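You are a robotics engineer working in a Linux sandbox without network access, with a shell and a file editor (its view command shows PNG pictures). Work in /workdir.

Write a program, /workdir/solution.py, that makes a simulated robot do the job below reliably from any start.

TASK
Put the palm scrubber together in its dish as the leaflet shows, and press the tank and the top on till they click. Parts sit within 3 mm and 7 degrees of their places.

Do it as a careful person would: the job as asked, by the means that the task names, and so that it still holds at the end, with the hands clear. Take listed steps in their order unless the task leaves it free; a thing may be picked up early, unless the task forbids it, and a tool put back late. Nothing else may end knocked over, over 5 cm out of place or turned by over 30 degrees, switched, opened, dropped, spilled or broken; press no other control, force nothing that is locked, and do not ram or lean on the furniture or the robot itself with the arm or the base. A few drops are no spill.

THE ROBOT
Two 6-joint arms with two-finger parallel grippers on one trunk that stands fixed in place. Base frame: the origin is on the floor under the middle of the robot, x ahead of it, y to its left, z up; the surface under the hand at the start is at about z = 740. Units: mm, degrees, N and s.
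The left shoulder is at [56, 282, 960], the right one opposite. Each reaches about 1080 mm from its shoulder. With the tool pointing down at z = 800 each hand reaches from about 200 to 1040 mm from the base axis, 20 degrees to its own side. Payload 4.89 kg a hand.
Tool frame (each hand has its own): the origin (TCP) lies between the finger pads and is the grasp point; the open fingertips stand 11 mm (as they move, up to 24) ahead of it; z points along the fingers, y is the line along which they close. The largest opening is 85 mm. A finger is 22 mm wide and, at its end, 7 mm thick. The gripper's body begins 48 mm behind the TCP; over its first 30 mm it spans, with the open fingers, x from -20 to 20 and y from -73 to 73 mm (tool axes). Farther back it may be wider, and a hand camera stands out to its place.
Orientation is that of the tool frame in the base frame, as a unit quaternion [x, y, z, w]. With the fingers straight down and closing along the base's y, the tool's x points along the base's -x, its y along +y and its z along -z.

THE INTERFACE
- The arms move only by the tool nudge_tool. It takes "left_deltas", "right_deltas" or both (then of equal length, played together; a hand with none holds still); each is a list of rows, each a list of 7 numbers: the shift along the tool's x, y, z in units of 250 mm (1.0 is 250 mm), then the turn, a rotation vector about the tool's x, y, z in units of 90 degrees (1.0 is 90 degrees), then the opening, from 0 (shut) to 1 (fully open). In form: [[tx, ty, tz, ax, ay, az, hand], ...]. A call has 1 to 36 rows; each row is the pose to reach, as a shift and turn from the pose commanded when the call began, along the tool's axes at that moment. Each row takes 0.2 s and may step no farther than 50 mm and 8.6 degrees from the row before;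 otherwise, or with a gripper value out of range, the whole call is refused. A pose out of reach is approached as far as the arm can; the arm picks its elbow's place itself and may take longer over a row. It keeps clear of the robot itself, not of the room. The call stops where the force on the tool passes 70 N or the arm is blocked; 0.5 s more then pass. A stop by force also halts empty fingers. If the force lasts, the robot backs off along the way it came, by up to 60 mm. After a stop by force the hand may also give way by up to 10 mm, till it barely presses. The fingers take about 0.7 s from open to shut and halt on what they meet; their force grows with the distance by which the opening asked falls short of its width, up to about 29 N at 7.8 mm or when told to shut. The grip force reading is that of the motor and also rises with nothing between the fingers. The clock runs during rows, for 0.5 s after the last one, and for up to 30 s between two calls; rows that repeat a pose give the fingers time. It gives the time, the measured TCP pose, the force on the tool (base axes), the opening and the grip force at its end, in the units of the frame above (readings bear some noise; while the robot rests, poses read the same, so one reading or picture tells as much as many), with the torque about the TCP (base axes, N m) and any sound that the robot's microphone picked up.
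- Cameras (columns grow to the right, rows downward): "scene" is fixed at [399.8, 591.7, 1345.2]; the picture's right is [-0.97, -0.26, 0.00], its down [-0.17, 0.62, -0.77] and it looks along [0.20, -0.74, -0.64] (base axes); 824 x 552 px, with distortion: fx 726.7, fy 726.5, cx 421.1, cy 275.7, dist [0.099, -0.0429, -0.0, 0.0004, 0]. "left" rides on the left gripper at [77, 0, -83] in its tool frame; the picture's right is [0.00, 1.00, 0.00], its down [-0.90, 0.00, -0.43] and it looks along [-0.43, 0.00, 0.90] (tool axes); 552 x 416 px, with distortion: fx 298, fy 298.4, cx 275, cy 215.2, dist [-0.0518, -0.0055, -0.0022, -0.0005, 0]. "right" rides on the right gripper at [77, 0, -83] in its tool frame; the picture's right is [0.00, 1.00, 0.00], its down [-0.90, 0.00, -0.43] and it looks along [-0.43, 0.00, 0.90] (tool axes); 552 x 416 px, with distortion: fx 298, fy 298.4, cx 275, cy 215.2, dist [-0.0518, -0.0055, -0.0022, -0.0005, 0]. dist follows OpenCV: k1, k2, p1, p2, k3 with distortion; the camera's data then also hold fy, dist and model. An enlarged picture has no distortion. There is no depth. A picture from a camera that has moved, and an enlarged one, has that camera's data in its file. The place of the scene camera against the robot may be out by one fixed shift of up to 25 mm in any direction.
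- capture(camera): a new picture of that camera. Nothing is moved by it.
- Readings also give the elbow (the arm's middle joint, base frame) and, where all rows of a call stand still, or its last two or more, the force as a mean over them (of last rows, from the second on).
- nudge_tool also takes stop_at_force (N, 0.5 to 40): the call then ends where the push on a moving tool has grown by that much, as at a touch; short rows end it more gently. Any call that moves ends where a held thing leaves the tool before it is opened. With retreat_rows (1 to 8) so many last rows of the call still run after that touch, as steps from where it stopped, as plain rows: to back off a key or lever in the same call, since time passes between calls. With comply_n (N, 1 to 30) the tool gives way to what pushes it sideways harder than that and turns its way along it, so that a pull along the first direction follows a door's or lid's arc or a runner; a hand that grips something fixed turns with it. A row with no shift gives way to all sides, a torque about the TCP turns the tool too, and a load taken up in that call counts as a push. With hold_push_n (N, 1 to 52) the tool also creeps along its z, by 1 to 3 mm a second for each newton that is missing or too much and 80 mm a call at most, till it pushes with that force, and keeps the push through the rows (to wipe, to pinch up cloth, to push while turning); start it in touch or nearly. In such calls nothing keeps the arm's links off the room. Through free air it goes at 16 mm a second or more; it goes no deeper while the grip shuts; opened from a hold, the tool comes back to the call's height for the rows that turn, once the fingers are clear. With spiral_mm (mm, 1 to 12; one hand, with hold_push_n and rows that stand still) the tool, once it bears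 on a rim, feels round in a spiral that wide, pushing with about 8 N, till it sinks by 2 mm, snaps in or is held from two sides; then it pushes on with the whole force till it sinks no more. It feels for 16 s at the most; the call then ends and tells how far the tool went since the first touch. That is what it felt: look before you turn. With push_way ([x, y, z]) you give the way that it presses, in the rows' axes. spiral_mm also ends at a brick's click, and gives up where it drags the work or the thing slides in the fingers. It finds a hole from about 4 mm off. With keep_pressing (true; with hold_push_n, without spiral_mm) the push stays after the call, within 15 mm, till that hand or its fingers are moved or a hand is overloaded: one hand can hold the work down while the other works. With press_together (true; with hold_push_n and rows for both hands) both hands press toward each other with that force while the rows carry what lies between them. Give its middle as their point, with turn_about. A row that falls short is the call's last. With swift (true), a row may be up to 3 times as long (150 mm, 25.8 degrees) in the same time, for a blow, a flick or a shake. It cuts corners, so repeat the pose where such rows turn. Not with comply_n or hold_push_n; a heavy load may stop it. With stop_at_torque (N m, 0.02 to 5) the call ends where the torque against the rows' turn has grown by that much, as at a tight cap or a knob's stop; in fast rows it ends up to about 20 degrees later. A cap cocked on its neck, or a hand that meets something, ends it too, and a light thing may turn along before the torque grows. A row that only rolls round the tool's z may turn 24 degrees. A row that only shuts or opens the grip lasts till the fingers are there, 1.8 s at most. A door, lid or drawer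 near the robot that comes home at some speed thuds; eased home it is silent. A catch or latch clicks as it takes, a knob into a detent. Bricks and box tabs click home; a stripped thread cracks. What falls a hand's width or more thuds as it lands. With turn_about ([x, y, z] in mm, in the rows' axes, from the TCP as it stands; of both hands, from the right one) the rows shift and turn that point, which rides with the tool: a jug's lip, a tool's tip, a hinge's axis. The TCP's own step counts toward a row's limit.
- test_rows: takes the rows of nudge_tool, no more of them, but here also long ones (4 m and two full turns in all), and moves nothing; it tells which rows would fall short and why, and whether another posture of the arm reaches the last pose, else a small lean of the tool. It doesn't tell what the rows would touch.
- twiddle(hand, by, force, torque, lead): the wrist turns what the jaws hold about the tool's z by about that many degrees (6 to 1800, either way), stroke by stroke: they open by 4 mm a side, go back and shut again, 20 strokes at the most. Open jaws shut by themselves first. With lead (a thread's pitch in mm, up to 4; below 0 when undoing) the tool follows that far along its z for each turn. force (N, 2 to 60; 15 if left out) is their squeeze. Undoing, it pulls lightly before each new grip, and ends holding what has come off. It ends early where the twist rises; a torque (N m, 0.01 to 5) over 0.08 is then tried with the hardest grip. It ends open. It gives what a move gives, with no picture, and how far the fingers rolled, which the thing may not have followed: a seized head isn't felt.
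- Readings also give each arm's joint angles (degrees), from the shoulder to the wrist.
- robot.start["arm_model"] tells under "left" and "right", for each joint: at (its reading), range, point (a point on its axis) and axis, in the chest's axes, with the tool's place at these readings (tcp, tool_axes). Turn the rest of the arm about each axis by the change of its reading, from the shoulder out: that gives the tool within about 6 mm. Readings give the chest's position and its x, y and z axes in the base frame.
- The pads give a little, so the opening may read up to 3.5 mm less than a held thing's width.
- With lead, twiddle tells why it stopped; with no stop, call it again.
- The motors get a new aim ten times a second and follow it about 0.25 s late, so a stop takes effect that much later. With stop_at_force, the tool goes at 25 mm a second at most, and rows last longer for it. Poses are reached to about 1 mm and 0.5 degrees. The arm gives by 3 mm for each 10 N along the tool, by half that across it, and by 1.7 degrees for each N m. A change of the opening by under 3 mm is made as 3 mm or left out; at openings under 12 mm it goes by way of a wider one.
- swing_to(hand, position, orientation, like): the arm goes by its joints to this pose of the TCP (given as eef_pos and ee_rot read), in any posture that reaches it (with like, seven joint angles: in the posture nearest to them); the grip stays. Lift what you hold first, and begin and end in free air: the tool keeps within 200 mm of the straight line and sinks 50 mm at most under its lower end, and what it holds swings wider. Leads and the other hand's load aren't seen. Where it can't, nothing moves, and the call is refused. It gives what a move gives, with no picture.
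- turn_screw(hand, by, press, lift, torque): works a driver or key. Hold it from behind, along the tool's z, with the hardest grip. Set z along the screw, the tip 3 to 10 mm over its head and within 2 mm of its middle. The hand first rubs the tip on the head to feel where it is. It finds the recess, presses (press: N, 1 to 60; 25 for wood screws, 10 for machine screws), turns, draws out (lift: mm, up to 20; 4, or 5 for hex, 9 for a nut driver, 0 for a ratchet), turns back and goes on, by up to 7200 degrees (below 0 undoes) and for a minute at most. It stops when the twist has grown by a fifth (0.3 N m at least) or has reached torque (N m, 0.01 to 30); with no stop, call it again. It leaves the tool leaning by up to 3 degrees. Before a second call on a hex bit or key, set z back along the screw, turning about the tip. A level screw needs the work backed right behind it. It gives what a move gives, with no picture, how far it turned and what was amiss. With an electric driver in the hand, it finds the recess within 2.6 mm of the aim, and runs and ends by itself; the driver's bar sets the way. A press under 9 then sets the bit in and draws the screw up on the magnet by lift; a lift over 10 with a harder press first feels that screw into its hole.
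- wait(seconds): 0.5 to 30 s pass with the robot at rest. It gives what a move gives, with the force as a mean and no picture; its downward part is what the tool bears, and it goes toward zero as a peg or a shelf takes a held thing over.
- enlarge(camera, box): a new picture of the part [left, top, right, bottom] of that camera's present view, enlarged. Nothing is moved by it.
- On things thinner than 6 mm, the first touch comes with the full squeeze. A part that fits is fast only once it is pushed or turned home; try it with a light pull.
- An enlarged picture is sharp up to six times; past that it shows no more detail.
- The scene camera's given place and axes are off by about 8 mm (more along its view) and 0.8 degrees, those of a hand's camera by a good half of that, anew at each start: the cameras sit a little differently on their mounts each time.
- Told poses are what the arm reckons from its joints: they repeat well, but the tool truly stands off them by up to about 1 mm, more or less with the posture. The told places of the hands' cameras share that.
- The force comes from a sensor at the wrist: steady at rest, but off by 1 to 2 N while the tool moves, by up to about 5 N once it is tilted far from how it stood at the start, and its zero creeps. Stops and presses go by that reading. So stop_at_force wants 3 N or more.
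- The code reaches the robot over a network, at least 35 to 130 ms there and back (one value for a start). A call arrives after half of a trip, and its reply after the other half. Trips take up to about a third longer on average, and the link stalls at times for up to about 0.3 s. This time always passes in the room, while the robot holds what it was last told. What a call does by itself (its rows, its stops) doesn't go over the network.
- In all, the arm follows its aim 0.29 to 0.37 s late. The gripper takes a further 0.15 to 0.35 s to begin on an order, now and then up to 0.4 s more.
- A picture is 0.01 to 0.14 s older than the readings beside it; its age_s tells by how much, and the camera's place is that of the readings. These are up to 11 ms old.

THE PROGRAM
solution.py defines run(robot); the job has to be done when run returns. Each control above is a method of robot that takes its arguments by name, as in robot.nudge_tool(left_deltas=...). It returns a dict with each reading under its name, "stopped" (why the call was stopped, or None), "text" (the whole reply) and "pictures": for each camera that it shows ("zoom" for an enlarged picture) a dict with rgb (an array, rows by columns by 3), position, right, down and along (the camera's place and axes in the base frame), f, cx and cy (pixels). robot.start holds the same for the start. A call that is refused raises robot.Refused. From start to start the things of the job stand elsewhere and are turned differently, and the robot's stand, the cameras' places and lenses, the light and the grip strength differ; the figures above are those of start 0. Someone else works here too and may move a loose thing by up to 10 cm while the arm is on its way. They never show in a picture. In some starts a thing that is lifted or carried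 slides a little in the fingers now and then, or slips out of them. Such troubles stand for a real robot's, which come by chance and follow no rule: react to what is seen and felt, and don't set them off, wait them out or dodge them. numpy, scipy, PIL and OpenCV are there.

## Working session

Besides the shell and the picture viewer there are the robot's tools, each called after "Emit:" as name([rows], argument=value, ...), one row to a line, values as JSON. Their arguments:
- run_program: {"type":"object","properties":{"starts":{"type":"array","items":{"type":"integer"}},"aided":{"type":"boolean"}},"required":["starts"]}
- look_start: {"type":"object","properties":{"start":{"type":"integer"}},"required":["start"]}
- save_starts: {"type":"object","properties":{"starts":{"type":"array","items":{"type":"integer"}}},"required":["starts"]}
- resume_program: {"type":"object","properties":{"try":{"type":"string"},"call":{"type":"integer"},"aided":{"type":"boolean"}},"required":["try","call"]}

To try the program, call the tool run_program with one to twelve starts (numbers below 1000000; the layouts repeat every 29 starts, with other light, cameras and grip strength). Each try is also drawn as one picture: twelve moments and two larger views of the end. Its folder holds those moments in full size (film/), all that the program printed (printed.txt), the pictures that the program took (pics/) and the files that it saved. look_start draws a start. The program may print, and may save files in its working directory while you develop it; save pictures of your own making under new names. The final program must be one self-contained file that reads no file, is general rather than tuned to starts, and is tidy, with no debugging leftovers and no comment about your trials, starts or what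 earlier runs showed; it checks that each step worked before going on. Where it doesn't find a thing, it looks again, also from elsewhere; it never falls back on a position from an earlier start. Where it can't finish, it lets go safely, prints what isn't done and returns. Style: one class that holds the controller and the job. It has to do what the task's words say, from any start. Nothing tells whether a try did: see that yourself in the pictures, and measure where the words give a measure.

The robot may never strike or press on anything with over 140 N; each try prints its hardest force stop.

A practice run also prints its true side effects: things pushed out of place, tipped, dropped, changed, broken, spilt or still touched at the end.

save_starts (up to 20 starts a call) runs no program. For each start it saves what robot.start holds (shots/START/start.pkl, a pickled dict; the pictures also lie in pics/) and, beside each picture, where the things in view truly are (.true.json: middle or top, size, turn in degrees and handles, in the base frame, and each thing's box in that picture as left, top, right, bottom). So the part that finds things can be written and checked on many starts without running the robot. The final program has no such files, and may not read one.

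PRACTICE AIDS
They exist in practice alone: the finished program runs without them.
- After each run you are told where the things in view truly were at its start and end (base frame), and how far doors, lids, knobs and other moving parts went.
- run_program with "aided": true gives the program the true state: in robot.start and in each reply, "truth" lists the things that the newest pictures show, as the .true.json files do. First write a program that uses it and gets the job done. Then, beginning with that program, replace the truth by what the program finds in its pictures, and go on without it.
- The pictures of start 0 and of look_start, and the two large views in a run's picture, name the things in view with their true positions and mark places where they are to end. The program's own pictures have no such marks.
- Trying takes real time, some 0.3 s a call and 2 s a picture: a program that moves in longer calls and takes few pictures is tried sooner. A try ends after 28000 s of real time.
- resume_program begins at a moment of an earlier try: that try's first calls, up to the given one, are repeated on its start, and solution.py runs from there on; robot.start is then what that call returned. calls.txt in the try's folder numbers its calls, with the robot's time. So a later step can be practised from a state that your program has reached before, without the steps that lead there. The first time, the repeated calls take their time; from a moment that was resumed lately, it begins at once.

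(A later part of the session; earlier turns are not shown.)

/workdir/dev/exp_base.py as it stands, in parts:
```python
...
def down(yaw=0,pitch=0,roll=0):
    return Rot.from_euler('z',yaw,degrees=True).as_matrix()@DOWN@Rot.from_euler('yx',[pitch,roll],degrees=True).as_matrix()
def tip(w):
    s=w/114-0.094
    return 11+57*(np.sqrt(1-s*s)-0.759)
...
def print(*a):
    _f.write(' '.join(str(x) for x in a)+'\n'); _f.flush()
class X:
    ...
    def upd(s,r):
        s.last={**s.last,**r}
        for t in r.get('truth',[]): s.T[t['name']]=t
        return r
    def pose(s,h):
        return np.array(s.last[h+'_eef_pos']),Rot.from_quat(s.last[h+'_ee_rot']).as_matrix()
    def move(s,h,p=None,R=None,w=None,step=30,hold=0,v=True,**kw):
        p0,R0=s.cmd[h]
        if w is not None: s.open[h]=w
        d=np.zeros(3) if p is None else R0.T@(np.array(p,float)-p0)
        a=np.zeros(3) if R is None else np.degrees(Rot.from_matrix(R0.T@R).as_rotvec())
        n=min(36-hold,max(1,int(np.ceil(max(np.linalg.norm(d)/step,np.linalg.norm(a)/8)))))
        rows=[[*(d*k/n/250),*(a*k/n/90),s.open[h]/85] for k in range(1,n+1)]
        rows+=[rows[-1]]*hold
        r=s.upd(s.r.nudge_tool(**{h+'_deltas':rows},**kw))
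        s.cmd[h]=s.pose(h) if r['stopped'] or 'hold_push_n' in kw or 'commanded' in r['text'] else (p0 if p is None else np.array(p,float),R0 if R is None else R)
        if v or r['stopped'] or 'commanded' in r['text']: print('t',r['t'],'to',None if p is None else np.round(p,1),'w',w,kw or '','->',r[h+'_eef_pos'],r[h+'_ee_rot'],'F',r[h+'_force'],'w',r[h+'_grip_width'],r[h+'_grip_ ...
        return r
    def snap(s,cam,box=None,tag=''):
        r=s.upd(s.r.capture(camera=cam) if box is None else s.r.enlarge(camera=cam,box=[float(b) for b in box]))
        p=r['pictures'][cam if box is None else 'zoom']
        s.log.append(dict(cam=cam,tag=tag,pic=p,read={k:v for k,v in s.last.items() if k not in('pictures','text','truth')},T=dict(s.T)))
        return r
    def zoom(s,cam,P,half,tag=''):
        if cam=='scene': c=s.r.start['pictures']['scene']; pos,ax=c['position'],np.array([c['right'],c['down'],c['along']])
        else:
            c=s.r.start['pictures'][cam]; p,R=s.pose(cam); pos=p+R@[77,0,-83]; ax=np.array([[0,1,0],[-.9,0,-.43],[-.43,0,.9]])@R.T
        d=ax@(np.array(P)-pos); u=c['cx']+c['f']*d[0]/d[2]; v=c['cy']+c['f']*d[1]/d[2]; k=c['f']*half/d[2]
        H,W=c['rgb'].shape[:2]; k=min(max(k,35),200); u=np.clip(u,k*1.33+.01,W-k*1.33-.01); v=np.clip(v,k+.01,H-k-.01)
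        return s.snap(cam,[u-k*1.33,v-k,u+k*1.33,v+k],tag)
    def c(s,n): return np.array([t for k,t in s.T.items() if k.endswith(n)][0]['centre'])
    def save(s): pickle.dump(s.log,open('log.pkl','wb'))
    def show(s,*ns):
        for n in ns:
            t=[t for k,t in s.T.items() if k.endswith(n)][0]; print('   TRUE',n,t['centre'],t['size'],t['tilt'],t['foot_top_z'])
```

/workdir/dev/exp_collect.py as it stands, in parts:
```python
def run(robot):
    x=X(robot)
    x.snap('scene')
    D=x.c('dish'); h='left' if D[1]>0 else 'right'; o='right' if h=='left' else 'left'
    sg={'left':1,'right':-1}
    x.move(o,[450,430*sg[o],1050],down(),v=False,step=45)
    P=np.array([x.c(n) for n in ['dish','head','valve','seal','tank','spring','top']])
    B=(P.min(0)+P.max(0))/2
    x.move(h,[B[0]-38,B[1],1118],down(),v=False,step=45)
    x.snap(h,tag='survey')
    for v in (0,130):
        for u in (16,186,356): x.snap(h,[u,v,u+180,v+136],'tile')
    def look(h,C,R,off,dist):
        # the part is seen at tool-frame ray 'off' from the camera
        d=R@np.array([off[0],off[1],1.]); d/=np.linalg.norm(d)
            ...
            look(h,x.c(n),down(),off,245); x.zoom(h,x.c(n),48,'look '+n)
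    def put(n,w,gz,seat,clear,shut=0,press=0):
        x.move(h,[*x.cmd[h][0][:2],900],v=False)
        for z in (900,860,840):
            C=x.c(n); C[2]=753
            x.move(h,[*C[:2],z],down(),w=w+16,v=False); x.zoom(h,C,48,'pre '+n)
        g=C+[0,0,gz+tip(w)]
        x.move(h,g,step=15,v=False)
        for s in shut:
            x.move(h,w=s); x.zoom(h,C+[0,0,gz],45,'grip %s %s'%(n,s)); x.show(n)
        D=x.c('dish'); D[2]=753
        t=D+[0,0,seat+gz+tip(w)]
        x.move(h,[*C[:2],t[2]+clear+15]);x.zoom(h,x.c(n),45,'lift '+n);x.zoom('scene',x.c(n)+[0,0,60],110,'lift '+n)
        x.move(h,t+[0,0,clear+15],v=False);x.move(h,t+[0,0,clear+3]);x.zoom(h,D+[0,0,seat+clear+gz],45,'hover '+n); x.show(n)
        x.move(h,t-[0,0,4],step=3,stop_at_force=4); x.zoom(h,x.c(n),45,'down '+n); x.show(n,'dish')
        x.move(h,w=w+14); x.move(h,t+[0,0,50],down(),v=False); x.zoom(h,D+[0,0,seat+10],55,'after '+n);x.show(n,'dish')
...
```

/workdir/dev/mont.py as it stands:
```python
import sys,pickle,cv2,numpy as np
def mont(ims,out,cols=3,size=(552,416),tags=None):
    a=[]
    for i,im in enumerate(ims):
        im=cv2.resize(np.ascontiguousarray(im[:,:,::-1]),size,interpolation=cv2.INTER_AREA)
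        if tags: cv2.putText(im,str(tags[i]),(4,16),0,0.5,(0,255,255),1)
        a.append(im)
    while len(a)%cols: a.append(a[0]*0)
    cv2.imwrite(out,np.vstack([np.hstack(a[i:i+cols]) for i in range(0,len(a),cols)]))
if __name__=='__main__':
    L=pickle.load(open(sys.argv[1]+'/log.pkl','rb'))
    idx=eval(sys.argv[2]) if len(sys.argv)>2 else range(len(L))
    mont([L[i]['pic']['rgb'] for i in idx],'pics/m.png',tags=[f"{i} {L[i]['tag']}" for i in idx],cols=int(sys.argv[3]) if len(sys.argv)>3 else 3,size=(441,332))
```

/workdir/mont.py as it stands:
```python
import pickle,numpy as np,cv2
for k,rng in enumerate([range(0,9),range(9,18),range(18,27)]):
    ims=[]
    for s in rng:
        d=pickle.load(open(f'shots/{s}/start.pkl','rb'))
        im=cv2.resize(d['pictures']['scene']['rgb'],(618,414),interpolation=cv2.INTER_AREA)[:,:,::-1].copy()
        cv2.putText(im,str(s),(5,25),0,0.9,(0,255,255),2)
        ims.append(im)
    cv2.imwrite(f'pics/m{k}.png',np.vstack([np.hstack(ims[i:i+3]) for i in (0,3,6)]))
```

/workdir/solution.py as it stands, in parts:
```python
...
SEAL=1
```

```bash
cd /workdir; d=$(ls -d runs/* | tail -1); echo $d; cut -c1-220 $d/out.txt | tail -n +9; python3 dev/mont.py $d "[1]+list(range(len(L)-8,len(L)))" 3
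```

```text
runs/009_start10
t 66.1 to None w 68  -> [646.4, 11.0, 813.8] [0.001, 1.0, -0.002, 0.0] F [-0.4, -0.4, 0.3] w 68.0 0.0 []
   TRUE head [645.0, 5.0, 785.0] [54.0, 54.0, 40.0] 16 [756.0, 815.0]
   TRUE dish [647.0, 7.0, 764.0] [90.0, 90.0, 22.0] 0 [753.0, 775.0]
t 76.2 to None w 46  -> [556.1, 154.9, 775.7] [-0.002, 1.0, 0.001, 0.003] F [-0.5, 0.0, 1.4] w 46.4 1.5 []
   TRUE seal [557.0, 155.0, 756.0] [49.0, 49.0, 6.0] 0 [753.0, 760.0]
t 78.0 to None w 43  -> [556.0, 154.8, 775.9] [-0.002, 1.0, 0.0, 0.003] F [-0.9, -0.8, 0.5] w 43.5 0.9 []
   TRUE seal [557.0, 155.0, 756.0] [49.0, 49.0, 6.0] 0 [753.0, 759.0]
t 79.3 to None w 40  -> [556.0, 154.7, 776.4] [-0.002, 1.0, 0.0, 0.003] F [-0.4, -0.8, 0.0] w 40.3 1.5 []
   TRUE seal [557.0, 155.0, 756.0] [49.0, 49.0, 6.0] 0 [753.0, 759.0]
t 80.7 to [557.  155.  849.9] w None  -> [556.0, 155.0, 849.9] [-0.002, 1.0, 0.0, 0.003] F [-0.7, -0.1, 0.2] w 39.7 0.0 []
t 83.5 to [647.    7.  837.9] w None  -> [646.1, 7.3, 837.4] [-0.002, 1.0, 0.0, 0.002] F [-0.2, -0.5, 0.2] w 39.7 0.0 []
   TRUE seal [557.0, 155.0, 756.0] [49.0, 49.0, 6.0] 0 [753.0, 759.0]
t 86.5 to [647.    7.  805.9] w None {'stop_at_force': 4} -> [646.7, 7.0, 809.6] [-0.002, 1.0, 0.0, 0.003] F [-0.8, -0.7, 0.9] w 39.7 0.0 ['stopped in row 11 (left hand): the force on the tool changed by as much as was a
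   TRUE seal [557.0, 155.0, 756.0] [49.0, 49.0, 6.0] 0 [753.0, 759.0]
   TRUE dish [647.0, 7.0, 764.0] [90.0, 90.0, 22.0] 0 [753.0, 775.0]
t 88.1 to None w 60  -> [646.7, 7.0, 809.6] [-0.002, 1.0, 0.0, 0.003] F [-0.6, -0.8, 0.1] w 60.8 0.0 []
   TRUE seal [557.0, 155.0, 756.0] [49.0, 49.0, 6.0] 0 [753.0, 759.0]
   TRUE dish [647.0, 7.0, 764.0] [90.0, 90.0, 22.0] 0 [753.0, 775.0]
```

View /workdir/pics/m.png

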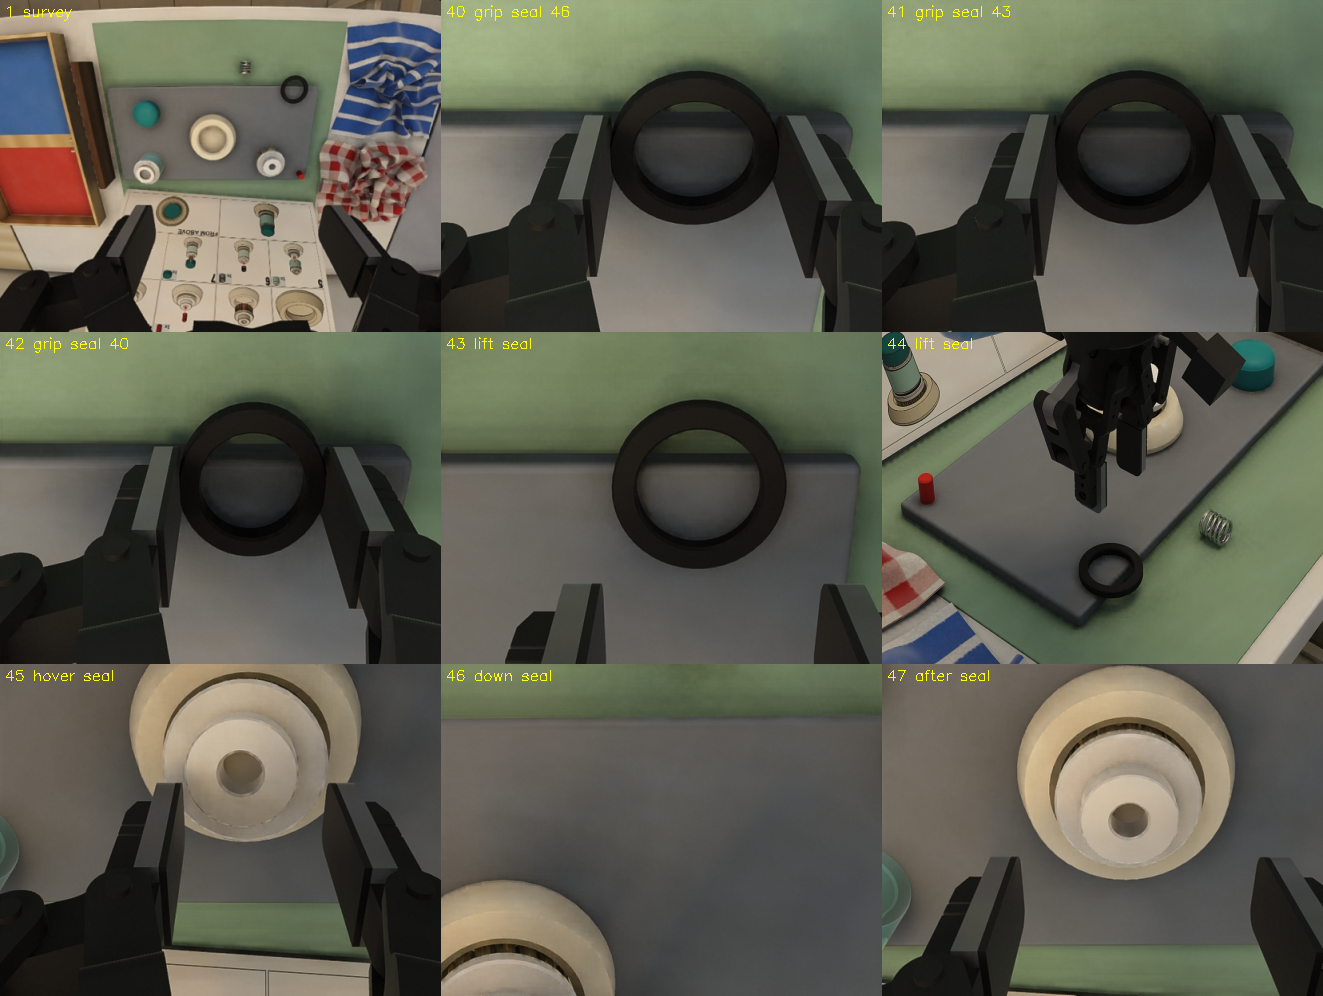

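```bash
cd /workdir; head -8 runs/009_start10/out.txt | cut -c1-200; cat dev/exp_base.py - > solution.py <<'E'
def run(robot):
    x=X(robot); h='right'
    x.move('left',[450,430,1050],down(),v=False)
    x.move(h,x.c('seal')+[0,0,140],down(),w=62,v=False)
    for w in (47,45,41,34):
        C=x.c('seal'); C[2]=753
        g=C+[0,0,1+tip(w)]
        x.move(h,g+[0,0,20],w=62,v=False);x.move(h,g,step=10,v=False)
        x.move(h,w=w); x.move(h,g+[0,0,10],step=2); x.zoom(h,C+[0,0,10],45,'slow %d'%w); x.show('seal')
        x.move(h,g+[0,0,40],step=10);x.zoom(h,C+[0,0,40],45,'fast %d'%w); x.show('seal')
        x.move(h,g+[0,0,1],step=5,v=False); x.move(h,w=62,v=False); x.move(h,g+[0,0,30],v=False); x.snap(h)
        x.log.pop()
    for gz,w,pitch in ((1,0,0),(3,0,0),(3,7,0),(1,0,30)):
        C=x.c('seal'); C[2]=753
        R=down(0,-pitch)
        g=C+[0,19.5 if not pitch else 21,gz]-R@[-11 if pitch else 0,0,tip(9)]
        if pitch and (R@[-11,0,0])[2]>0: g=C+[0,21,gz]-R@[11,0,tip(9)]
        x.move(h,g+[0,0,20],R,w=18,v=False);x.move(h,g,step=10,v=False)
        x.move(h,w=w); x.move(h,g+[0,0,10],step=2); x.show('seal')
        x.move(h,g+[0,0,40],step=15);x.zoom(h,C+[0,0,40],45,'wall %d %d'%(gz,w)); x.show('seal'); x.zoom('scene',C+[0,0,50],50,'wall')
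        x.move(h,g+[0,0,1],step=5,v=False); x.move(h,w=16); x.move(h,g+[0,0,30],v=False); x.snap(h)
        x.log.pop()
    x.save()
E
```

```text
t 59.5 to None w 0  -> [692.5, 124.0, 794.0] [0.001, 1.0, -0.001, 0.0] F [-0.6, -0.1, 0.4] w 53.1 37.3 []
   TRUE head [693.0, 124.0, 774.0] [54.0, 54.0, 40.0] 0 [753.0, 794.0]
t 60.6 to [693.  120.  831.5] w None  -> [692.3, 124.0, 830.5] [0.001, 1.0, -0.001, 0.0] F [-0.2, -0.3, -0.5] w 53.1 37.2 []
t 63.3 to [647.    7.  819.5] w None  -> [647.1, 11.0, 818.7] [0.001, 1.0, -0.002, 0.0] F [-0.4, -0.6, 0.0] w 53.1 37.4 []
   TRUE head [648.0, 11.0, 798.0] [54.0, 54.0, 40.0] 0 [778.0, 818.0]
t 64.8 to [647.    7.  796.5] w None {'stop_at_force': 4} -> [647.0, 10.2, 813.6] [0.001, 1.0, -0.002, 0.0] F [-0.5, -1.5, 0.6] w 53.1 38.2 ['stopped in row 4 (left hand): the force on the tool change
   TRUE head [648.0, 10.0, 793.0] [54.0, 54.0, 40.0] 0 [773.0, 813.0]
   TRUE dish [647.0, 7.0, 764.0] [90.0, 90.0, 22.0] 0 [753.0, 775.0]
```

Emit:
run_program(starts=[18], aided=true)

```text
start 18: the program ran to its end; ended at 111 s after 90 calls; force stops 0; side effects: none; picture: runs/010_start18/film.png
truly, at the start (base frame, mm): scrubber dish middle [590.0, 26.0, 764.0], turned -60.0 degrees; bristle head middle [705.0, 113.0, 773.0], turned -94.0 degrees; soap valve middle [588.0, 115.0, 764.0], turned -22.0 degrees; tank seal middle [639.0, 173.0, 756.0], turned -94.0 degrees; pump spring middle [683.0, -150.0, 763.0], turned -28.0 degrees; soap tank middle [775.0, -151.0, 767.0], turned 88.0 degrees; pump top middle [602.0, -111.0, 768.0], turned -169.0 degrees; tray divider middle [625.0, -217.0, 766.0], turned 0.0 degrees; cloth tray middle [655.0, -380.0, 760.0], turned -90.0 degrees; striped glass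 cloth middle [548.0, 355.0, 750.0], its own corners [[651.0, 456.0, 745.0], [490.0, 482.0, 741.0], [454.0, 241.0, 741.0], [642.0, 241.0, 743.0]], 55% lying open; lemon curd jar middle [535.0, -610.0, 766.0], turned -90.0 degrees; small grey board middle [664.0, 11.0, 747.0], turned -94.0 degrees; shortbread box middle [655.0, -610.0, 756.0], turned 3.0 degrees; checked tea towel middle [757.0, 351.0, 754.0], its own corners [[804.0, 387.0, 748.0], [701.0, 464.0, 726.0], [655.0, 235.0, 748.0], [867.0, 257.0, 741.0]], 37% lying open
truly, at the end (base frame, mm): scrubber dish middle [590.0, 26.0, 764.0], turned -60.0 degrees; bristle head middle [705.0, 113.0, 773.0], turned -94.0 degrees; soap valve middle [588.0, 115.0, 764.0], turned -22.0 degrees; tank seal middle [640.0, 178.0, 756.0], turned -98.0 degrees; pump spring middle [683.0, -150.0, 763.0], turned -28.0 degrees; soap tank middle [775.0, -151.0, 767.0], turned 87.0 degrees; pump top middle [602.0, -111.0, 768.0], turned -169.0 degrees; striped glass cloth middle [548.0, 355.0, 750.0], its own corners [[651.0, 456.0, 745.0], [490.0, 482.0, 741.0], [454.0, 241.0, 741.0], [642.0, 241.0, 743.0]], 55% lying open; small grey board middle [664.0, 11.0, 747.0], turned -94.0 degrees; checked tea towel middle [757.0, 351.0, 754.0], its own corners [[804.0, 387.0, 748.0], [701.0, 464.0, 726.0], [655.0, 235.0, 748.0], [867.0, 257.0, 741.0]], 37% lying open; scrubber leaflet middle [898.0, 17.0, 874.0], turned -91.0 degrees; tray divider middle [625.0, -217.0, 766.0], turned 0.0 degrees
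```

```bash
cd /workdir; d=$(ls -d runs/* | tail -1); echo $d; cut -c1-220 $d/out.txt | sed 's/\[-*0.0[0-9]*, 1.0[^]]*\]//; s/ to .*->//' ; python3 dev/mont.py $d "[1,3,5,7]+list(range(8,len(L)))" 4
```

```text
runs/010_start18
t 11.6 [638.7, 173.2, 776.5]  F [0.5, -0.6, 0.9] w 47.6 0.9 []
t 13.5 [638.5, 173.1, 786.0]  F [0.2, -0.1, -0.6] w 47.6 0.5 []
   TRUE seal [638.0, 173.0, 766.0] [49.0, 49.0, 6.0] 0 [763.0, 769.0]
t 15.0 [638.4, 173.0, 815.6]  F [0.4, -0.3, -0.2] w 47.2 0.0 []
   TRUE seal [638.0, 173.0, 756.0] [49.0, 49.0, 6.0] 0 [753.0, 759.0]
t 25.1 [637.6, 172.8, 776.7]  F [0.3, 0.1, 0.3] w 44.0 0.9 []
t 26.9 [637.3, 172.7, 786.0]  F [0.6, -0.1, -0.3] w 44.4 0.1 []
   TRUE seal [638.0, 173.0, 756.0] [49.0, 49.0, 6.0] 0 [753.0, 759.0]
t 28.7 [637.3, 172.9, 815.6]  F [0.3, 0.4, -0.6] w 44.4 0.0 []
   TRUE seal [638.0, 173.0, 756.0] [49.0, 49.0, 6.0] 0 [753.0, 759.0]
t 37.8 [637.6, 173.0, 777.1]  F [0.2, -0.1, 0.1] w 41.6 1.2 []
t 39.6 [637.7, 173.1, 786.6]  F [0.1, 0.1, -0.8] w 41.2 0.7 []
   TRUE seal [638.0, 173.0, 765.0] [49.0, 49.0, 6.0] 0 [762.0, 768.0]
t 41.2 [637.7, 173.4, 816.3]  F [0.2, -0.2, -0.3] w 41.2 1.2 []
   TRUE seal [638.0, 173.0, 794.0] [49.0, 49.0, 6.0] 0 [791.0, 797.0]
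t 50.9 [636.4, 174.4, 778.9]  F [0.5, 0.0, 0.8] w 35.2 3.1 ['stopped in row 1 (right hand): the held thing left the tool; the commanded pose is now the measured one']
t 52.7 [637.5, 173.8, 787.1]  F [0.2, -0.3, -0.4] w 35.2 2.6 []
   TRUE seal [638.0, 174.0, 765.0] [49.0, 49.0, 6.0] 0 [762.0, 768.0]
t 54.4 [637.1, 173.7, 816.8]  F [0.0, 0.2, -0.4] w 35.2 2.9 []
   TRUE seal [638.0, 174.0, 795.0] [49.0, 49.0, 6.0] 0 [792.0, 798.0]
t 64.2 [638.1, 193.4, 778.1]  F [0.2, -0.2, -0.2] w 10.0 30.3 []
t 66.0 [637.9, 193.2, 787.6]  F [0.3, -0.2, -0.3] w 10.0 30.0 []
   TRUE seal [638.0, 174.0, 767.0] [49.0, 49.0, 6.0] 1 [763.0, 770.0]
t 67.2 [638.3, 193.2, 818.4]  F [0.0, -0.4, -0.4] w 10.0 30.1 []
   TRUE seal [638.0, 174.0, 797.0] [49.0, 49.0, 6.0] 1 [794.0, 801.0]
t 71.7 [638.2, 193.3, 779.0]  F [0.4, -0.1, -0.1] w 16.0 0.0 []
t 77.2 [638.1, 194.2, 780.4]  F [-0.3, 0.1, 0.3] w 10.0 29.7 []
t 79.0 [638.2, 194.3, 790.2]  F [0.4, -0.3, -0.7] w 10.0 29.7 []
   TRUE seal [639.0, 175.0, 766.0] [49.0, 49.0, 6.0] 0 [763.0, 770.0]
t 80.2 [637.9, 194.1, 819.7]  F [0.2, -0.5, -0.7] w 10.0 29.4 []
   TRUE seal [638.0, 175.0, 796.0] [49.0, 49.0, 6.0] 0 [793.0, 799.0]
t 84.3 [638.3, 194.4, 781.2]  F [0.2, -0.2, -0.3] w 16.0 0.0 []
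t 90.0 [639.1, 195.6, 779.6]  F [0.2, 0.1, -0.2] w 10.0 17.0 []
t 91.8 [639.1, 195.8, 790.2]  F [0.6, -0.4, -1.0] w 10.0 17.2 []
   TRUE seal [640.0, 177.0, 767.0] [49.0, 49.0, 6.0] 0 [764.0, 771.0]
t 93.0 [638.9, 195.7, 820.0]  F [0.5, -0.1, -0.6] w 10.0 17.3 []
   TRUE seal [639.0, 177.0, 797.0] [49.0, 49.0, 6.0] 0 [794.0, 800.0]
t 96.8 [639.4, 195.3, 781.7]  F [0.6, -0.4, -0.3] w 16.4 0.0 []
t 102.4 [636.9, 198.2, 780.6] [0.0, 0.966, -0.001, 0.259] F [1.1, 0.3, 1.6] w 6.8 29.4 []
t 104.2 [636.8, 198.0, 790.4] [0.0, 0.966, 0.0, 0.258] F [0.9, 0.7, -0.4] w 6.8 29.5 []
   TRUE seal [640.0, 177.0, 766.0] [49.0, 49.0, 6.0] 0 [763.0, 769.0]
t 105.4 [637.1, 198.3, 820.7] [0.001, 0.966, 0.0, 0.258] F [1.1, 0.6, -0.4] w 6.8 29.5 []
   TRUE seal [640.0, 177.0, 797.0] [49.0, 49.0, 6.0] 0 [793.0, 800.0]
t 109.5 [637.3, 198.2, 781.6] [0.001, 0.966, 0.0, 0.259] F [1.0, 0.7, -0.2] w 16.0 0.0 []
```

View /workdir/pics/m.png

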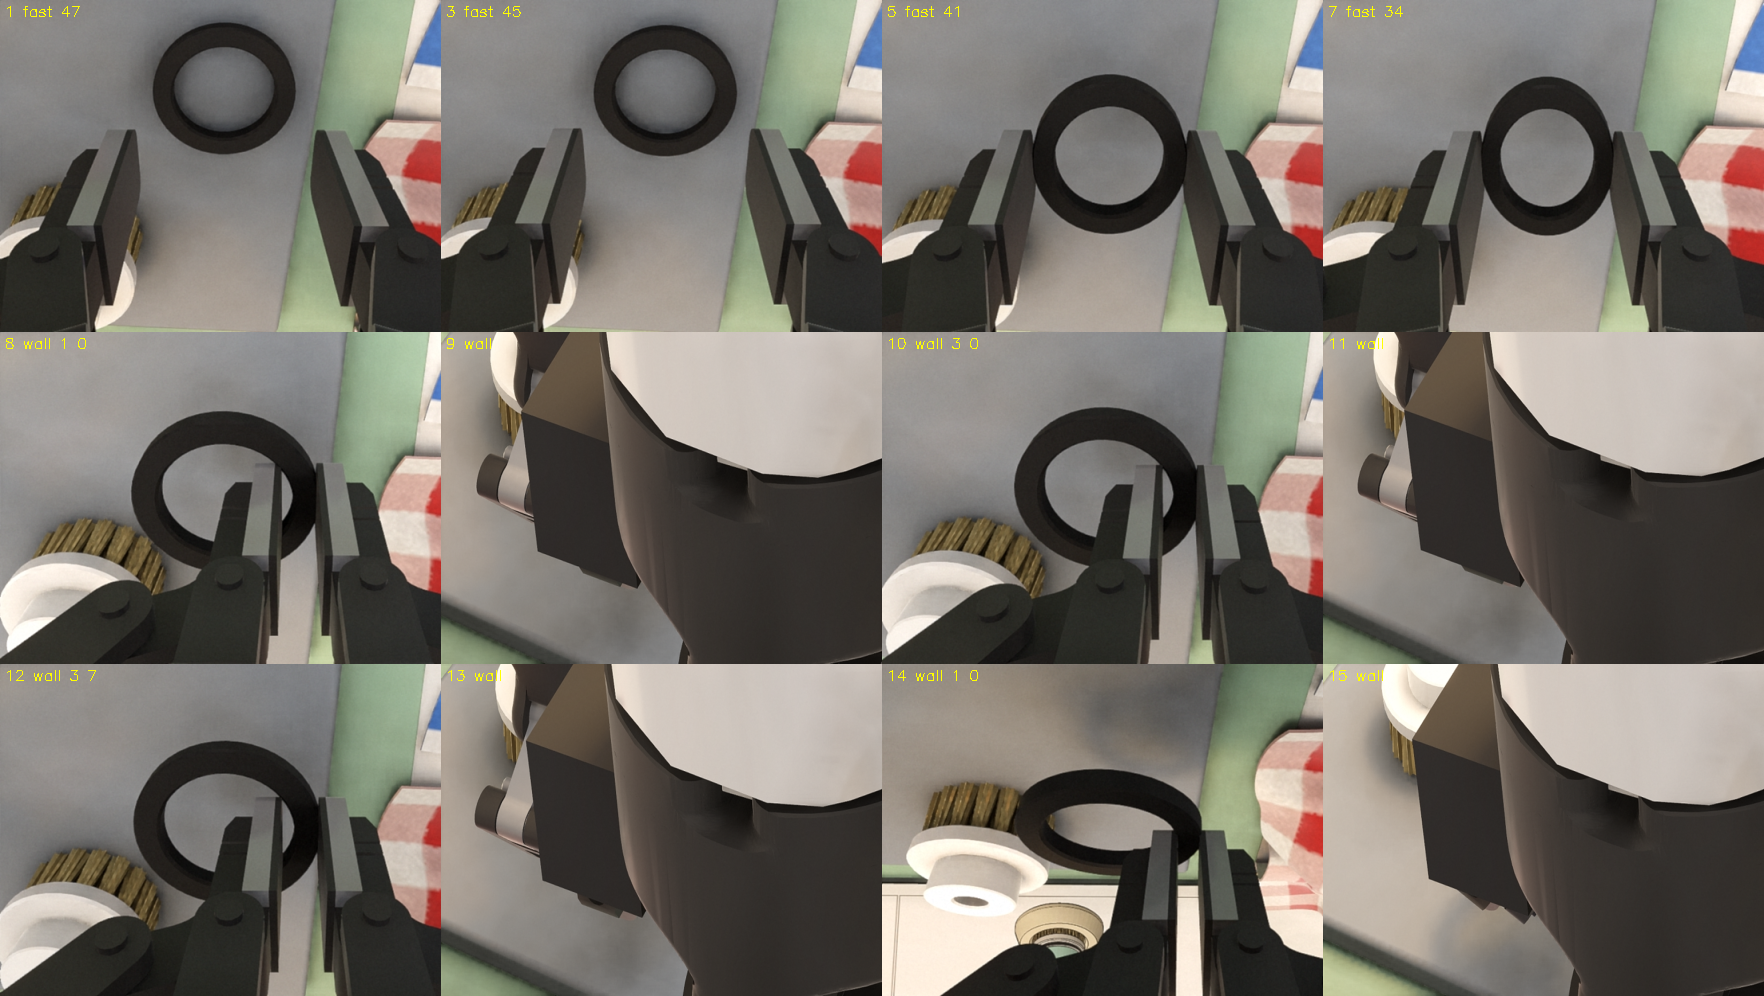

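```bash
cd /workdir; python3 - <<'E'
s=open('dev/exp_base.py').read()
s=s.replace("p0,R0=s.cmd[h]\n","p0,R0=s.pose(h)\n")
s+='''    def fine(s,h,p,R):
        p=np.array(p,float)
        s.move(h,p+[0,0,2],R,v=False)
        for i in range(6):
            s.move(h,p+[0,0,1.5*(i%2)],v=False)
            e=s.pose(h)[0]-p
            if np.hypot(*e[:2])<0.3: break
        print('  fine',i+1,np.round(e,1))
'''
open('dev/exp_base.py','w').write(s)
s=open('dev/exp_collect.py').read()
s=s[:s.index("    def put(")]+'''    def put(n,w,gz,seat,clear,off=0,pitch=0,wo=None,wr=None):
        x.move(h,[*x.pose(h)[0][:2],900],v=False)
        R=down(0,pitch)
        for z in (900,845):
            C=x.c(n); C[2]=753
            x.move(h,[*C[:2],z],down(),w=wo or w+16,v=False); x.zoom(h,C,48,'pre '+n)
        k=np.array([0,off,gz])-R@[11*np.sign(pitch)*-1,0,tip(w)]
        x.fine(h,C+k+[0,0,25],R)
        x.move(h,C+k,step=10,v=False)
        x.move(h,w=0); x.zoom(h,C+[0,0,gz],45,'grip '+n); x.show(n)
        k=x.pose(h)[0]-C
        if not off: k[1]=0
        else: k[1]=24.5-x.last[h+'_grip_width']/2
        D=x.c('dish' if n=='head' else 'head'); D[2]=753
        t=D+k+[0,0,seat]
        x.move(h,[*(C+k)[:2],t[2]+clear+15],v=False)
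        x.move(h,t+[45,0,clear+15],v=False);x.zoom(h,D+[0,0,seat],50,'target '+n);x.zoom(h,x.c(n),40,'held '+n)
        x.fine(h,t+[0,0,clear+3],R);x.zoom(h,D+[0,0,seat+clear+gz],45,'hover '+n); x.show(n)
        x.move(h,x.pose(h)[0]-[0,0,clear+8],step=3,stop_at_force=4); x.zoom(h,x.c(n),45,'down '+n); x.show(n,'dish')
        if off: x.zoom('scene',x.c(n),45,'down '+n)
        x.move(h,w=wr or w+10)
        if off:
            x.zoom(h,x.c(n),45,'open '+n); x.show(n,'valve','head','dish')
            x.move(h,x.pose(h)[0]+[0,2,1])
        x.move(h,t+[0,0,60],v=False); x.zoom(h,D+[0,0,seat+10],55,'after '+n);x.show(n,'valve','dish')
    if SEAL:
        put('head',54,21,6,16)
        put('valve',12,14,33,13)
        pitch=0 if x.c('dish')[0]<600 else -25
        put('seal',9,3,40,14,off=19.8 if not pitch else 21,pitch=pitch,wo=18,wr=13.5 if not pitch else 12.2)
    x.save()
'''
open('dev/exp_collect.py','w').write(s)
E
python3 -c "
exec(open('dev/exp_base.py').read().split('_f=')[0])
R=down(0,-25); print(R@[11,0,0],R@[77,0,-83])"
(cat dev/exp_base.py dev/exp_collect.py; echo SEAL=1) > solution.py
```

```text
[-9.96938566  0.         -4.64880088] [-104.86301533    0.           42.68194017]
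```

Emit:
run_program(starts=[16,2], aided=true)

```text
start 16: the program ran to its end; ended at 121 s after 133 calls; force stops 0; side effects: none; picture: runs/011_start16/film.png
truly, at the start (base frame, mm): scrubber dish middle [570.0, 51.0, 764.0], turned 70.0 degrees; bristle head middle [726.0, 65.0, 773.0], turned 127.0 degrees; soap valve middle [560.0, 180.0, 764.0], turned -148.0 degrees; tank seal middle [657.0, 177.0, 756.0], turned 70.0 degrees; pump spring middle [554.0, -128.0, 763.0], turned -170.0 degrees; soap tank middle [783.0, -21.0, 766.0], turned 86.0 degrees; pump top middle [613.0, -168.0, 768.0], turned 88.0 degrees; tray divider middle [625.0, -217.0, 766.0], turned 0.0 degrees; cloth tray middle [655.0, -380.0, 760.0], turned -90.0 degrees; striped glass cloth middle [548.0, 355.0, 750.0], its own corners [[651.0, 456.0, 745.0], [490.0, 482.0, 741.0], [454.0, 241.0, 741.0], [642.0, 241.0, 743.0]], 55% lying open; small grey board middle [645.0, 20.0, 747.0], turned -90.0 degrees; checked tea towel middle [757.0, 351.0, 754.0], its own corners [[804.0, 387.0, 748.0], [701.0, 464.0, 726.0], [655.0, 235.0, 748.0], [867.0, 257.0, 741.0]], 37% lying open
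truly, at the end (base frame, mm): scrubber dish middle [570.0, 51.0, 764.0], turned 70.0 degrees; bristle head middle [570.0, 50.0, 779.0], turned 127.0 degrees; soap valve middle [570.0, 50.0, 797.0], turned -147.0 degrees; tank seal middle [657.0, 178.0, 756.0], turned 69.0 degrees; pump spring middle [554.0, -128.0, 763.0], turned -170.0 degrees; soap tank middle [783.0, -21.0, 766.0], turned 86.0 degrees; pump top middle [613.0, -168.0, 768.0], turned 88.0 degrees; small grey board middle [645.0, 20.0, 747.0], turned -90.0 degrees; striped glass cloth middle [548.0, 355.0, 750.0], its own corners [[651.0, 456.0, 745.0], [490.0, 482.0, 741.0], [454.0, 241.0, 741.0], [642.0, 241.0, 743.0]], 55% lying open; tray divider middle [625.0, -217.0, 766.0], turned 0.0 degrees; lemon curd jar middle [535.0, -610.0, 766.0], turned -90.0 degrees; checked tea towel middle [757.0, 351.0, 754.0], its own corners [[804.0, 387.0, 748.0], [701.0, 464.0, 726.0], [655.0, 235.0, 748.0], [867.0, 257.0, 741.0]], 37% lying open; scrubber leaflet middle [925.0, 7.0, 874.0], turned -88.0 degrees; cloth tray middle [655.0, -380.0, 760.0], turned -90.0 degrees; shortbread box middle [655.0, -610.0, 756.0], turned 3.0 degrees; plum jam jar middle [525.0, -705.0, 766.0], turned -90.0 degrees

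start 2: the program ran to its end; ended at 132 s after 139 calls; force stops 0; side effects: none; picture: runs/011_start2/film.png
truly, at the start (base frame, mm): scrubber dish middle [639.0, 74.0, 764.0], turned 168.0 degrees; bristle head middle [654.0, 173.0, 773.0], turned -162.0 degrees; soap valve middle [653.0, 244.0, 764.0], turned -43.0 degrees; tank seal middle [601.0, 268.0, 756.0], turned -104.0 degrees; pump spring middle [544.0, 212.0, 751.0], turned 79.0 degrees; soap tank middle [696.0, -41.0, 779.0], turned -82.0 degrees; pump top middle [618.0, -25.0, 768.0], turned 138.0 degrees; tray divider middle [625.0, -117.0, 766.0], turned 0.0 degrees; cloth tray middle [655.0, -280.0, 760.0], turned -90.0 degrees; striped glass cloth middle [548.0, 455.0, 750.0], its own corners [[651.0, 556.0, 745.0], [490.0, 582.0, 741.0], [454.0, 341.0, 741.0], [642.0, 341.0, 743.0]], 55% lying open; checked tea towel middle [757.0, 451.0, 754.0], its own corners [[804.0, 487.0, 748.0], [701.0, 564.0, 726.0], [655.0, 335.0, 748.0], [867.0, 357.0, 741.0]], 37% lying open; small grey board middle [657.0, 114.0, 747.0], turned -95.0 degrees
truly, at the end (base frame, mm): scrubber dish middle [639.0, 74.0, 764.0], turned 168.0 degrees; bristle head middle [639.0, 75.0, 779.0], turned -169.0 degrees; soap valve middle [644.0, 75.0, 805.0], turned -53.0 degrees; tank seal middle [639.0, 74.0, 789.0], turned -104.0 degrees; pump spring middle [544.0, 212.0, 751.0], turned 79.0 degrees; soap tank middle [696.0, -41.0, 779.0], turned -82.0 degrees; pump top middle [618.0, -25.0, 768.0], turned 138.0 degrees; small grey board middle [657.0, 114.0, 747.0], turned -95.0 degrees; tray divider middle [625.0, -117.0, 766.0], turned 0.0 degrees; scrubber leaflet middle [906.0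, 99.0, 874.0], turned -87.0 degrees; lemon curd jar middle [535.0, -510.0, 766.0], turned -90.0 degrees; plum jam jar middle [525.0, -605.0, 766.0], turned -90.0 degrees; shortbread box middle [655.0, -510.0, 756.0], turned 3.0 degrees; fudge box middle [640.0, -600.0, 755.0], turned -4.0 degrees; striped glass cloth middle [548.0, 455.0, 750.0], its own corners [[651.0, 556.0, 745.0], [490.0, 582.0, 741.0], [454.0, 341.0, 741.0], [642.0, 341.0, 743.0]], 55% lying open; cloth tray middle [655.0, -280.0, 760.0], turned -90.0 degrees
```

```bash
cd /workdir; for d in $(ls -d runs/* | tail -2); do echo $d; cut -c1-200 $d/out.txt | sed 's/\[-*0.0[0-9]*, 1.0[^]]*\]//; s/ to .*->//; s/\.0//g' | grep -v "TRUE dish" | grep -E -A30 "fine|XX" | tail -19; done ; python3 - <<'E'
import sys,pickle,glob
sys.path.insert(0,'dev')
from mont import mont
ims=[];tags=[]
for d in sorted(glob.glob('runs/011*')):
    L=pickle.load(open(d+'/log.pkl','rb'))
    for l in L[-4:]: ims.append(l['pic']['rgb']); tags.append(l['tag'])
mont(ims,'pics/m.png',4,(441,332),tags)
E
```

```text
runs/011_start16
t 93.2 [569.9, 51, 824.8]  F [-0.1, -0.1, 1.3] w 11.5 33.7 ['stopped in row 7 (left hand): the force on the tool changed
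   TRUE valve [570, 51, 797] [12, 12, 21] 2 [786, 808]
t 94.7 [569.8, 51, 824.8]  F [-0.2, 0.1, 0.4] w 21.8 0 []
   TRUE valve [570, 52, 797] [12, 12, 21] 0 [786, 807]
   TRUE valve [570, 52, 797] [12, 12, 21] 0 [786, 807]
  fine 4 [0.2 0.  0.8]
t 108.4 [656.5, 196.5, 783.2]  F [-0.5, 0.1, 1.3] w 0 27.3 ['stopped in row 1 (left hand): the held thing left the tool; the commanded pose is now the measu
   TRUE seal [657, 178, 756] [49, 49, 6] 0 [753, 759]
  fine 1 [-0.1 -0.1 -0.7]
   TRUE seal [657, 178, 756] [49, 49, 6] 0 [753, 759]
t 116.5 [570.1, 75.5, 817.6]  F [0.1, 0.4, 0.3] w 0 26.7 []
   TRUE seal [657, 178, 756] [49, 49, 6] 0 [753, 759]
t 118.2 [570.3, 75.9, 818.2]  F [0.3, 2.5, 2.5] w 14.1 0.2 []
   TRUE seal [657, 178, 756] [49, 49, 6] 0 [753, 759]
   TRUE valve [570, 49, 797] [12, 12, 21] 1 [787, 808]
   TRUE head [570, 50, 780] [54, 54, 40] 1 [759, 800]
t 119.2 [569.9, 77.5, 818.9]  F [0.3, 1.8, 1.3] w 14.1 0 []
   TRUE seal [657, 178, 756] [49, 49, 6] 0 [753, 759]
   TRUE valve [570, 50, 797] [12, 12, 21] 0 [786, 807]
runs/011_start2
t 101.2 [636.5, 74.2, 838.4]  F [-0.3, -0.1, 1.3] w 12 39.3 ['stopped in row 4 (left hand): the force on the tool changed
   TRUE valve [637, 74, 810] [12, 12, 21] 3 [799, 821]
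t 102.7 [636.5, 74.2, 838.3]  F [-0.4, 0.1, 0.5] w 22.3 0 []
   TRUE valve [643, 77, 805] [12, 12, 21] 49 [792, 818]
   TRUE valve [643, 77, 805] [12, 12, 21] 49 [792, 818]
  fine 6 [-0.9 -0.4  1.5]
t 118.2 [601.1, 289.2, 783] [0, 0.977, -001, 0.215] F [-0.8, 0.4, 0.1] w 6.5 38.7 []
   TRUE seal [601, 268, 757] [49, 49, 6] 0 [753, 760]
  fine 3 [ 0.2 -0.2 -0.5]
   TRUE seal [639, 75, 813] [49, 49, 6] 0 [810, 816]
t 127.9 [639.8, 96.5, 831.4] [0, 0.976, -001, 0.217] F [-0.7, 0.8, 0.4] w 6.5 39.1 ['stopped in row 5 (left hand): the force on the tool chang
   TRUE seal [639, 75, 805] [49, 49, 6] 0 [802, 808]
t 130 [639.9, 96.4, 831.4] [0, 0.976, -001, 0.217] F [-0.9, 0.8, 0.1] w 12 0.1 []
   TRUE seal [639, 74, 789] [49, 49, 6] 0 [786, 792]
   TRUE valve [644, 75, 805] [12, 12, 21] 60 [792, 817]
   TRUE head [639, 75, 779] [54, 54, 40] 0 [759, 799]
t 131.1 [639.4, 97.9, 832.6] [0, 0.976, -001, 0.217] F [-0.5, 0.6, -0.2] w 12 0.1 []
   TRUE seal [639, 74, 789] [49, 49, 6] 0 [786, 792]
   TRUE valve [644, 75, 805] [12, 12, 21] 60 [792, 817]
```

View /workdir/pics/m.png

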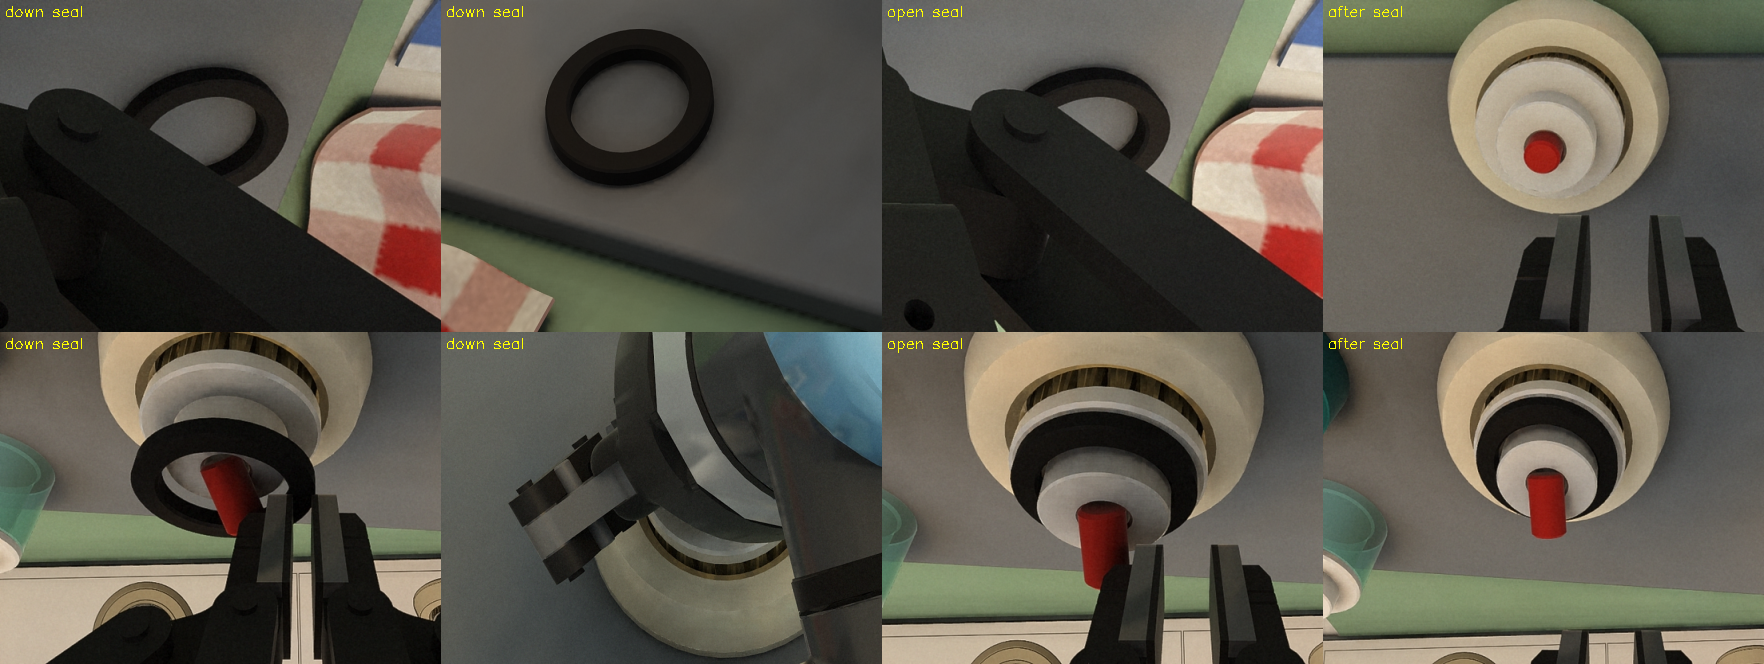

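```bash
cd /workdir; grep fine runs/011_start2/out.txt; python3 - <<'E'
s=open('dev/exp_base.py').read()
s=s[:s.index("    def fine(")]+'''    def fine(s,h,p,R,n=6,D=None,tol=0.3):
        p=np.array(p,float); E=[]
        s.move(h,p,R,v=False)
        D=np.array([0,4,4.]) if D is None else np.array(D,float)
        for i in range(n):
            p0,R0=s.pose(h)
            rows=[[*(R0.T@(p+D*k-p0)/250),0,0,0,s.open[h]/85] for k in (1,1,.5,0,0)]
            s.upd(s.r.nudge_tool(**{h+'_deltas':rows}))
            e=s.pose(h)[0]-p; E.append(np.round(e,1).tolist())
            if np.hypot(*e[:2])<tol: break
        print('  fine',E)
'''
open('dev/exp_base.py','w').write(s)
s=open('dev/exp_collect.py').read()
s=s.replace("pitch=0 if x.c('dish')[0]<600 else -25","pitch=0").replace("put('seal',9,3,40,14","put('seal',9,1.5,40,14")
open('dev/exp_collect.py','w').write(s)
a=s.index("    P=np.array([x.c"); b=s.index("    def put(")
t=s[:a]+'''    for Dv in ([0,4,4],[0,10,10],[0,0,5],[0,2,2]):
        x.move(h,D+[30,20,150],down(3,2,2),v=False)
        x.fine(h,D+[0,0,120],down(),5,Dv,0)
        for kw in ({},dict(stop_at_force=4)):
            p=x.pose(h)[0]; x.move(h,p-[0,0,15],step=3,v=False,**kw); print(Dv,kw,np.round(x.pose(h)[0]-p,1))
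'''+s[b:]
open('dev/exp_t.py','w').write(t)
E
(cat dev/exp_base.py dev/exp_t.py; echo SEAL=1) > solution.py
```

```text
  fine 4 [0.1 0.2 1.1]
  fine 1 [ 0.  -0.3  0.7]
  fine 6 [0.8 0.1 1.1]
  fine 6 [ 0.5 -0.2  1.8]
  fine 6 [-0.9 -0.4  1.5]
  fine 3 [ 0.2 -0.2 -0.5]
```

Emit:
run_program(starts=[2], aided=true)

```text
start 2: the program ran to its end; ended at 166 s after 129 calls; force stops 0; side effects: none; picture: runs/012_start2/film.png
truly, at the start (base frame, mm): scrubber dish middle [639.0, 74.0, 764.0], turned 168.0 degrees; bristle head middle [654.0, 173.0, 773.0], turned -162.0 degrees; soap valve middle [653.0, 244.0, 764.0], turned -43.0 degrees; tank seal middle [601.0, 268.0, 756.0], turned -104.0 degrees; pump spring middle [544.0, 212.0, 751.0], turned 79.0 degrees; soap tank middle [696.0, -41.0, 779.0], turned -82.0 degrees; pump top middle [618.0, -25.0, 768.0], turned 138.0 degrees; tray divider middle [625.0, -117.0, 766.0], turned 0.0 degrees; cloth tray middle [655.0, -280.0, 760.0], turned -90.0 degrees; striped glass cloth middle [548.0, 455.0, 750.0], its own corners [[651.0, 556.0, 745.0], [490.0, 582.0, 741.0], [454.0, 341.0, 741.0], [642.0, 341.0, 743.0]], 55% lying open; checked tea towel middle [757.0, 451.0, 754.0], its own corners [[804.0, 487.0, 748.0], [701.0, 564.0, 726.0], [655.0, 335.0, 748.0], [867.0, 357.0, 741.0]], 37% lying open; small grey board middle [657.0, 114.0, 747.0], turned -95.0 degrees
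truly, at the end (base frame, mm): scrubber dish middle [639.0, 74.0, 764.0], turned 168.0 degrees; bristle head middle [639.0, 74.0, 779.0], turned -168.0 degrees; soap valve middle [650.0, 174.0, 764.0], turned -54.0 degrees; tank seal middle [639.0, 74.0, 796.0], turned -112.0 degrees; pump spring middle [544.0, 212.0, 751.0], turned 79.0 degrees; soap tank middle [696.0, -41.0, 779.0], turned -82.0 degrees; pump top middle [618.0, -25.0, 768.0], turned 138.0 degrees; small grey board middle [657.0, 114.0, 747.0], turned -95.0 degrees; tray divider middle [625.0, -117.0, 766.0], turned 0.0 degrees; scrubber leaflet middle [906.0, 99.0, 874.0], turned -87.0 degrees; lemon curd jar middle [535.0, -510.0, 766.0], turned -90.0 degrees; plum jam jar middle [525.0, -605.0, 766.0], turned -90.0 degrees; shortbread box middle [655.0, -510.0, 756.0], turned 3.0 degrees; fudge box middle [640.0, -600.0, 755.0], turned -4.0 degrees; cloth tray middle [655.0, -280.0, 760.0], turned -90.0 degrees; striped glass cloth middle [548.0, 455.0, 750.0], its own corners [[651.0, 556.0, 745.0], [490.0, 582.0, 741.0], [454.0, 341.0, 741.0], [642.0, 341.0, 743.0]], 55% lying open
```

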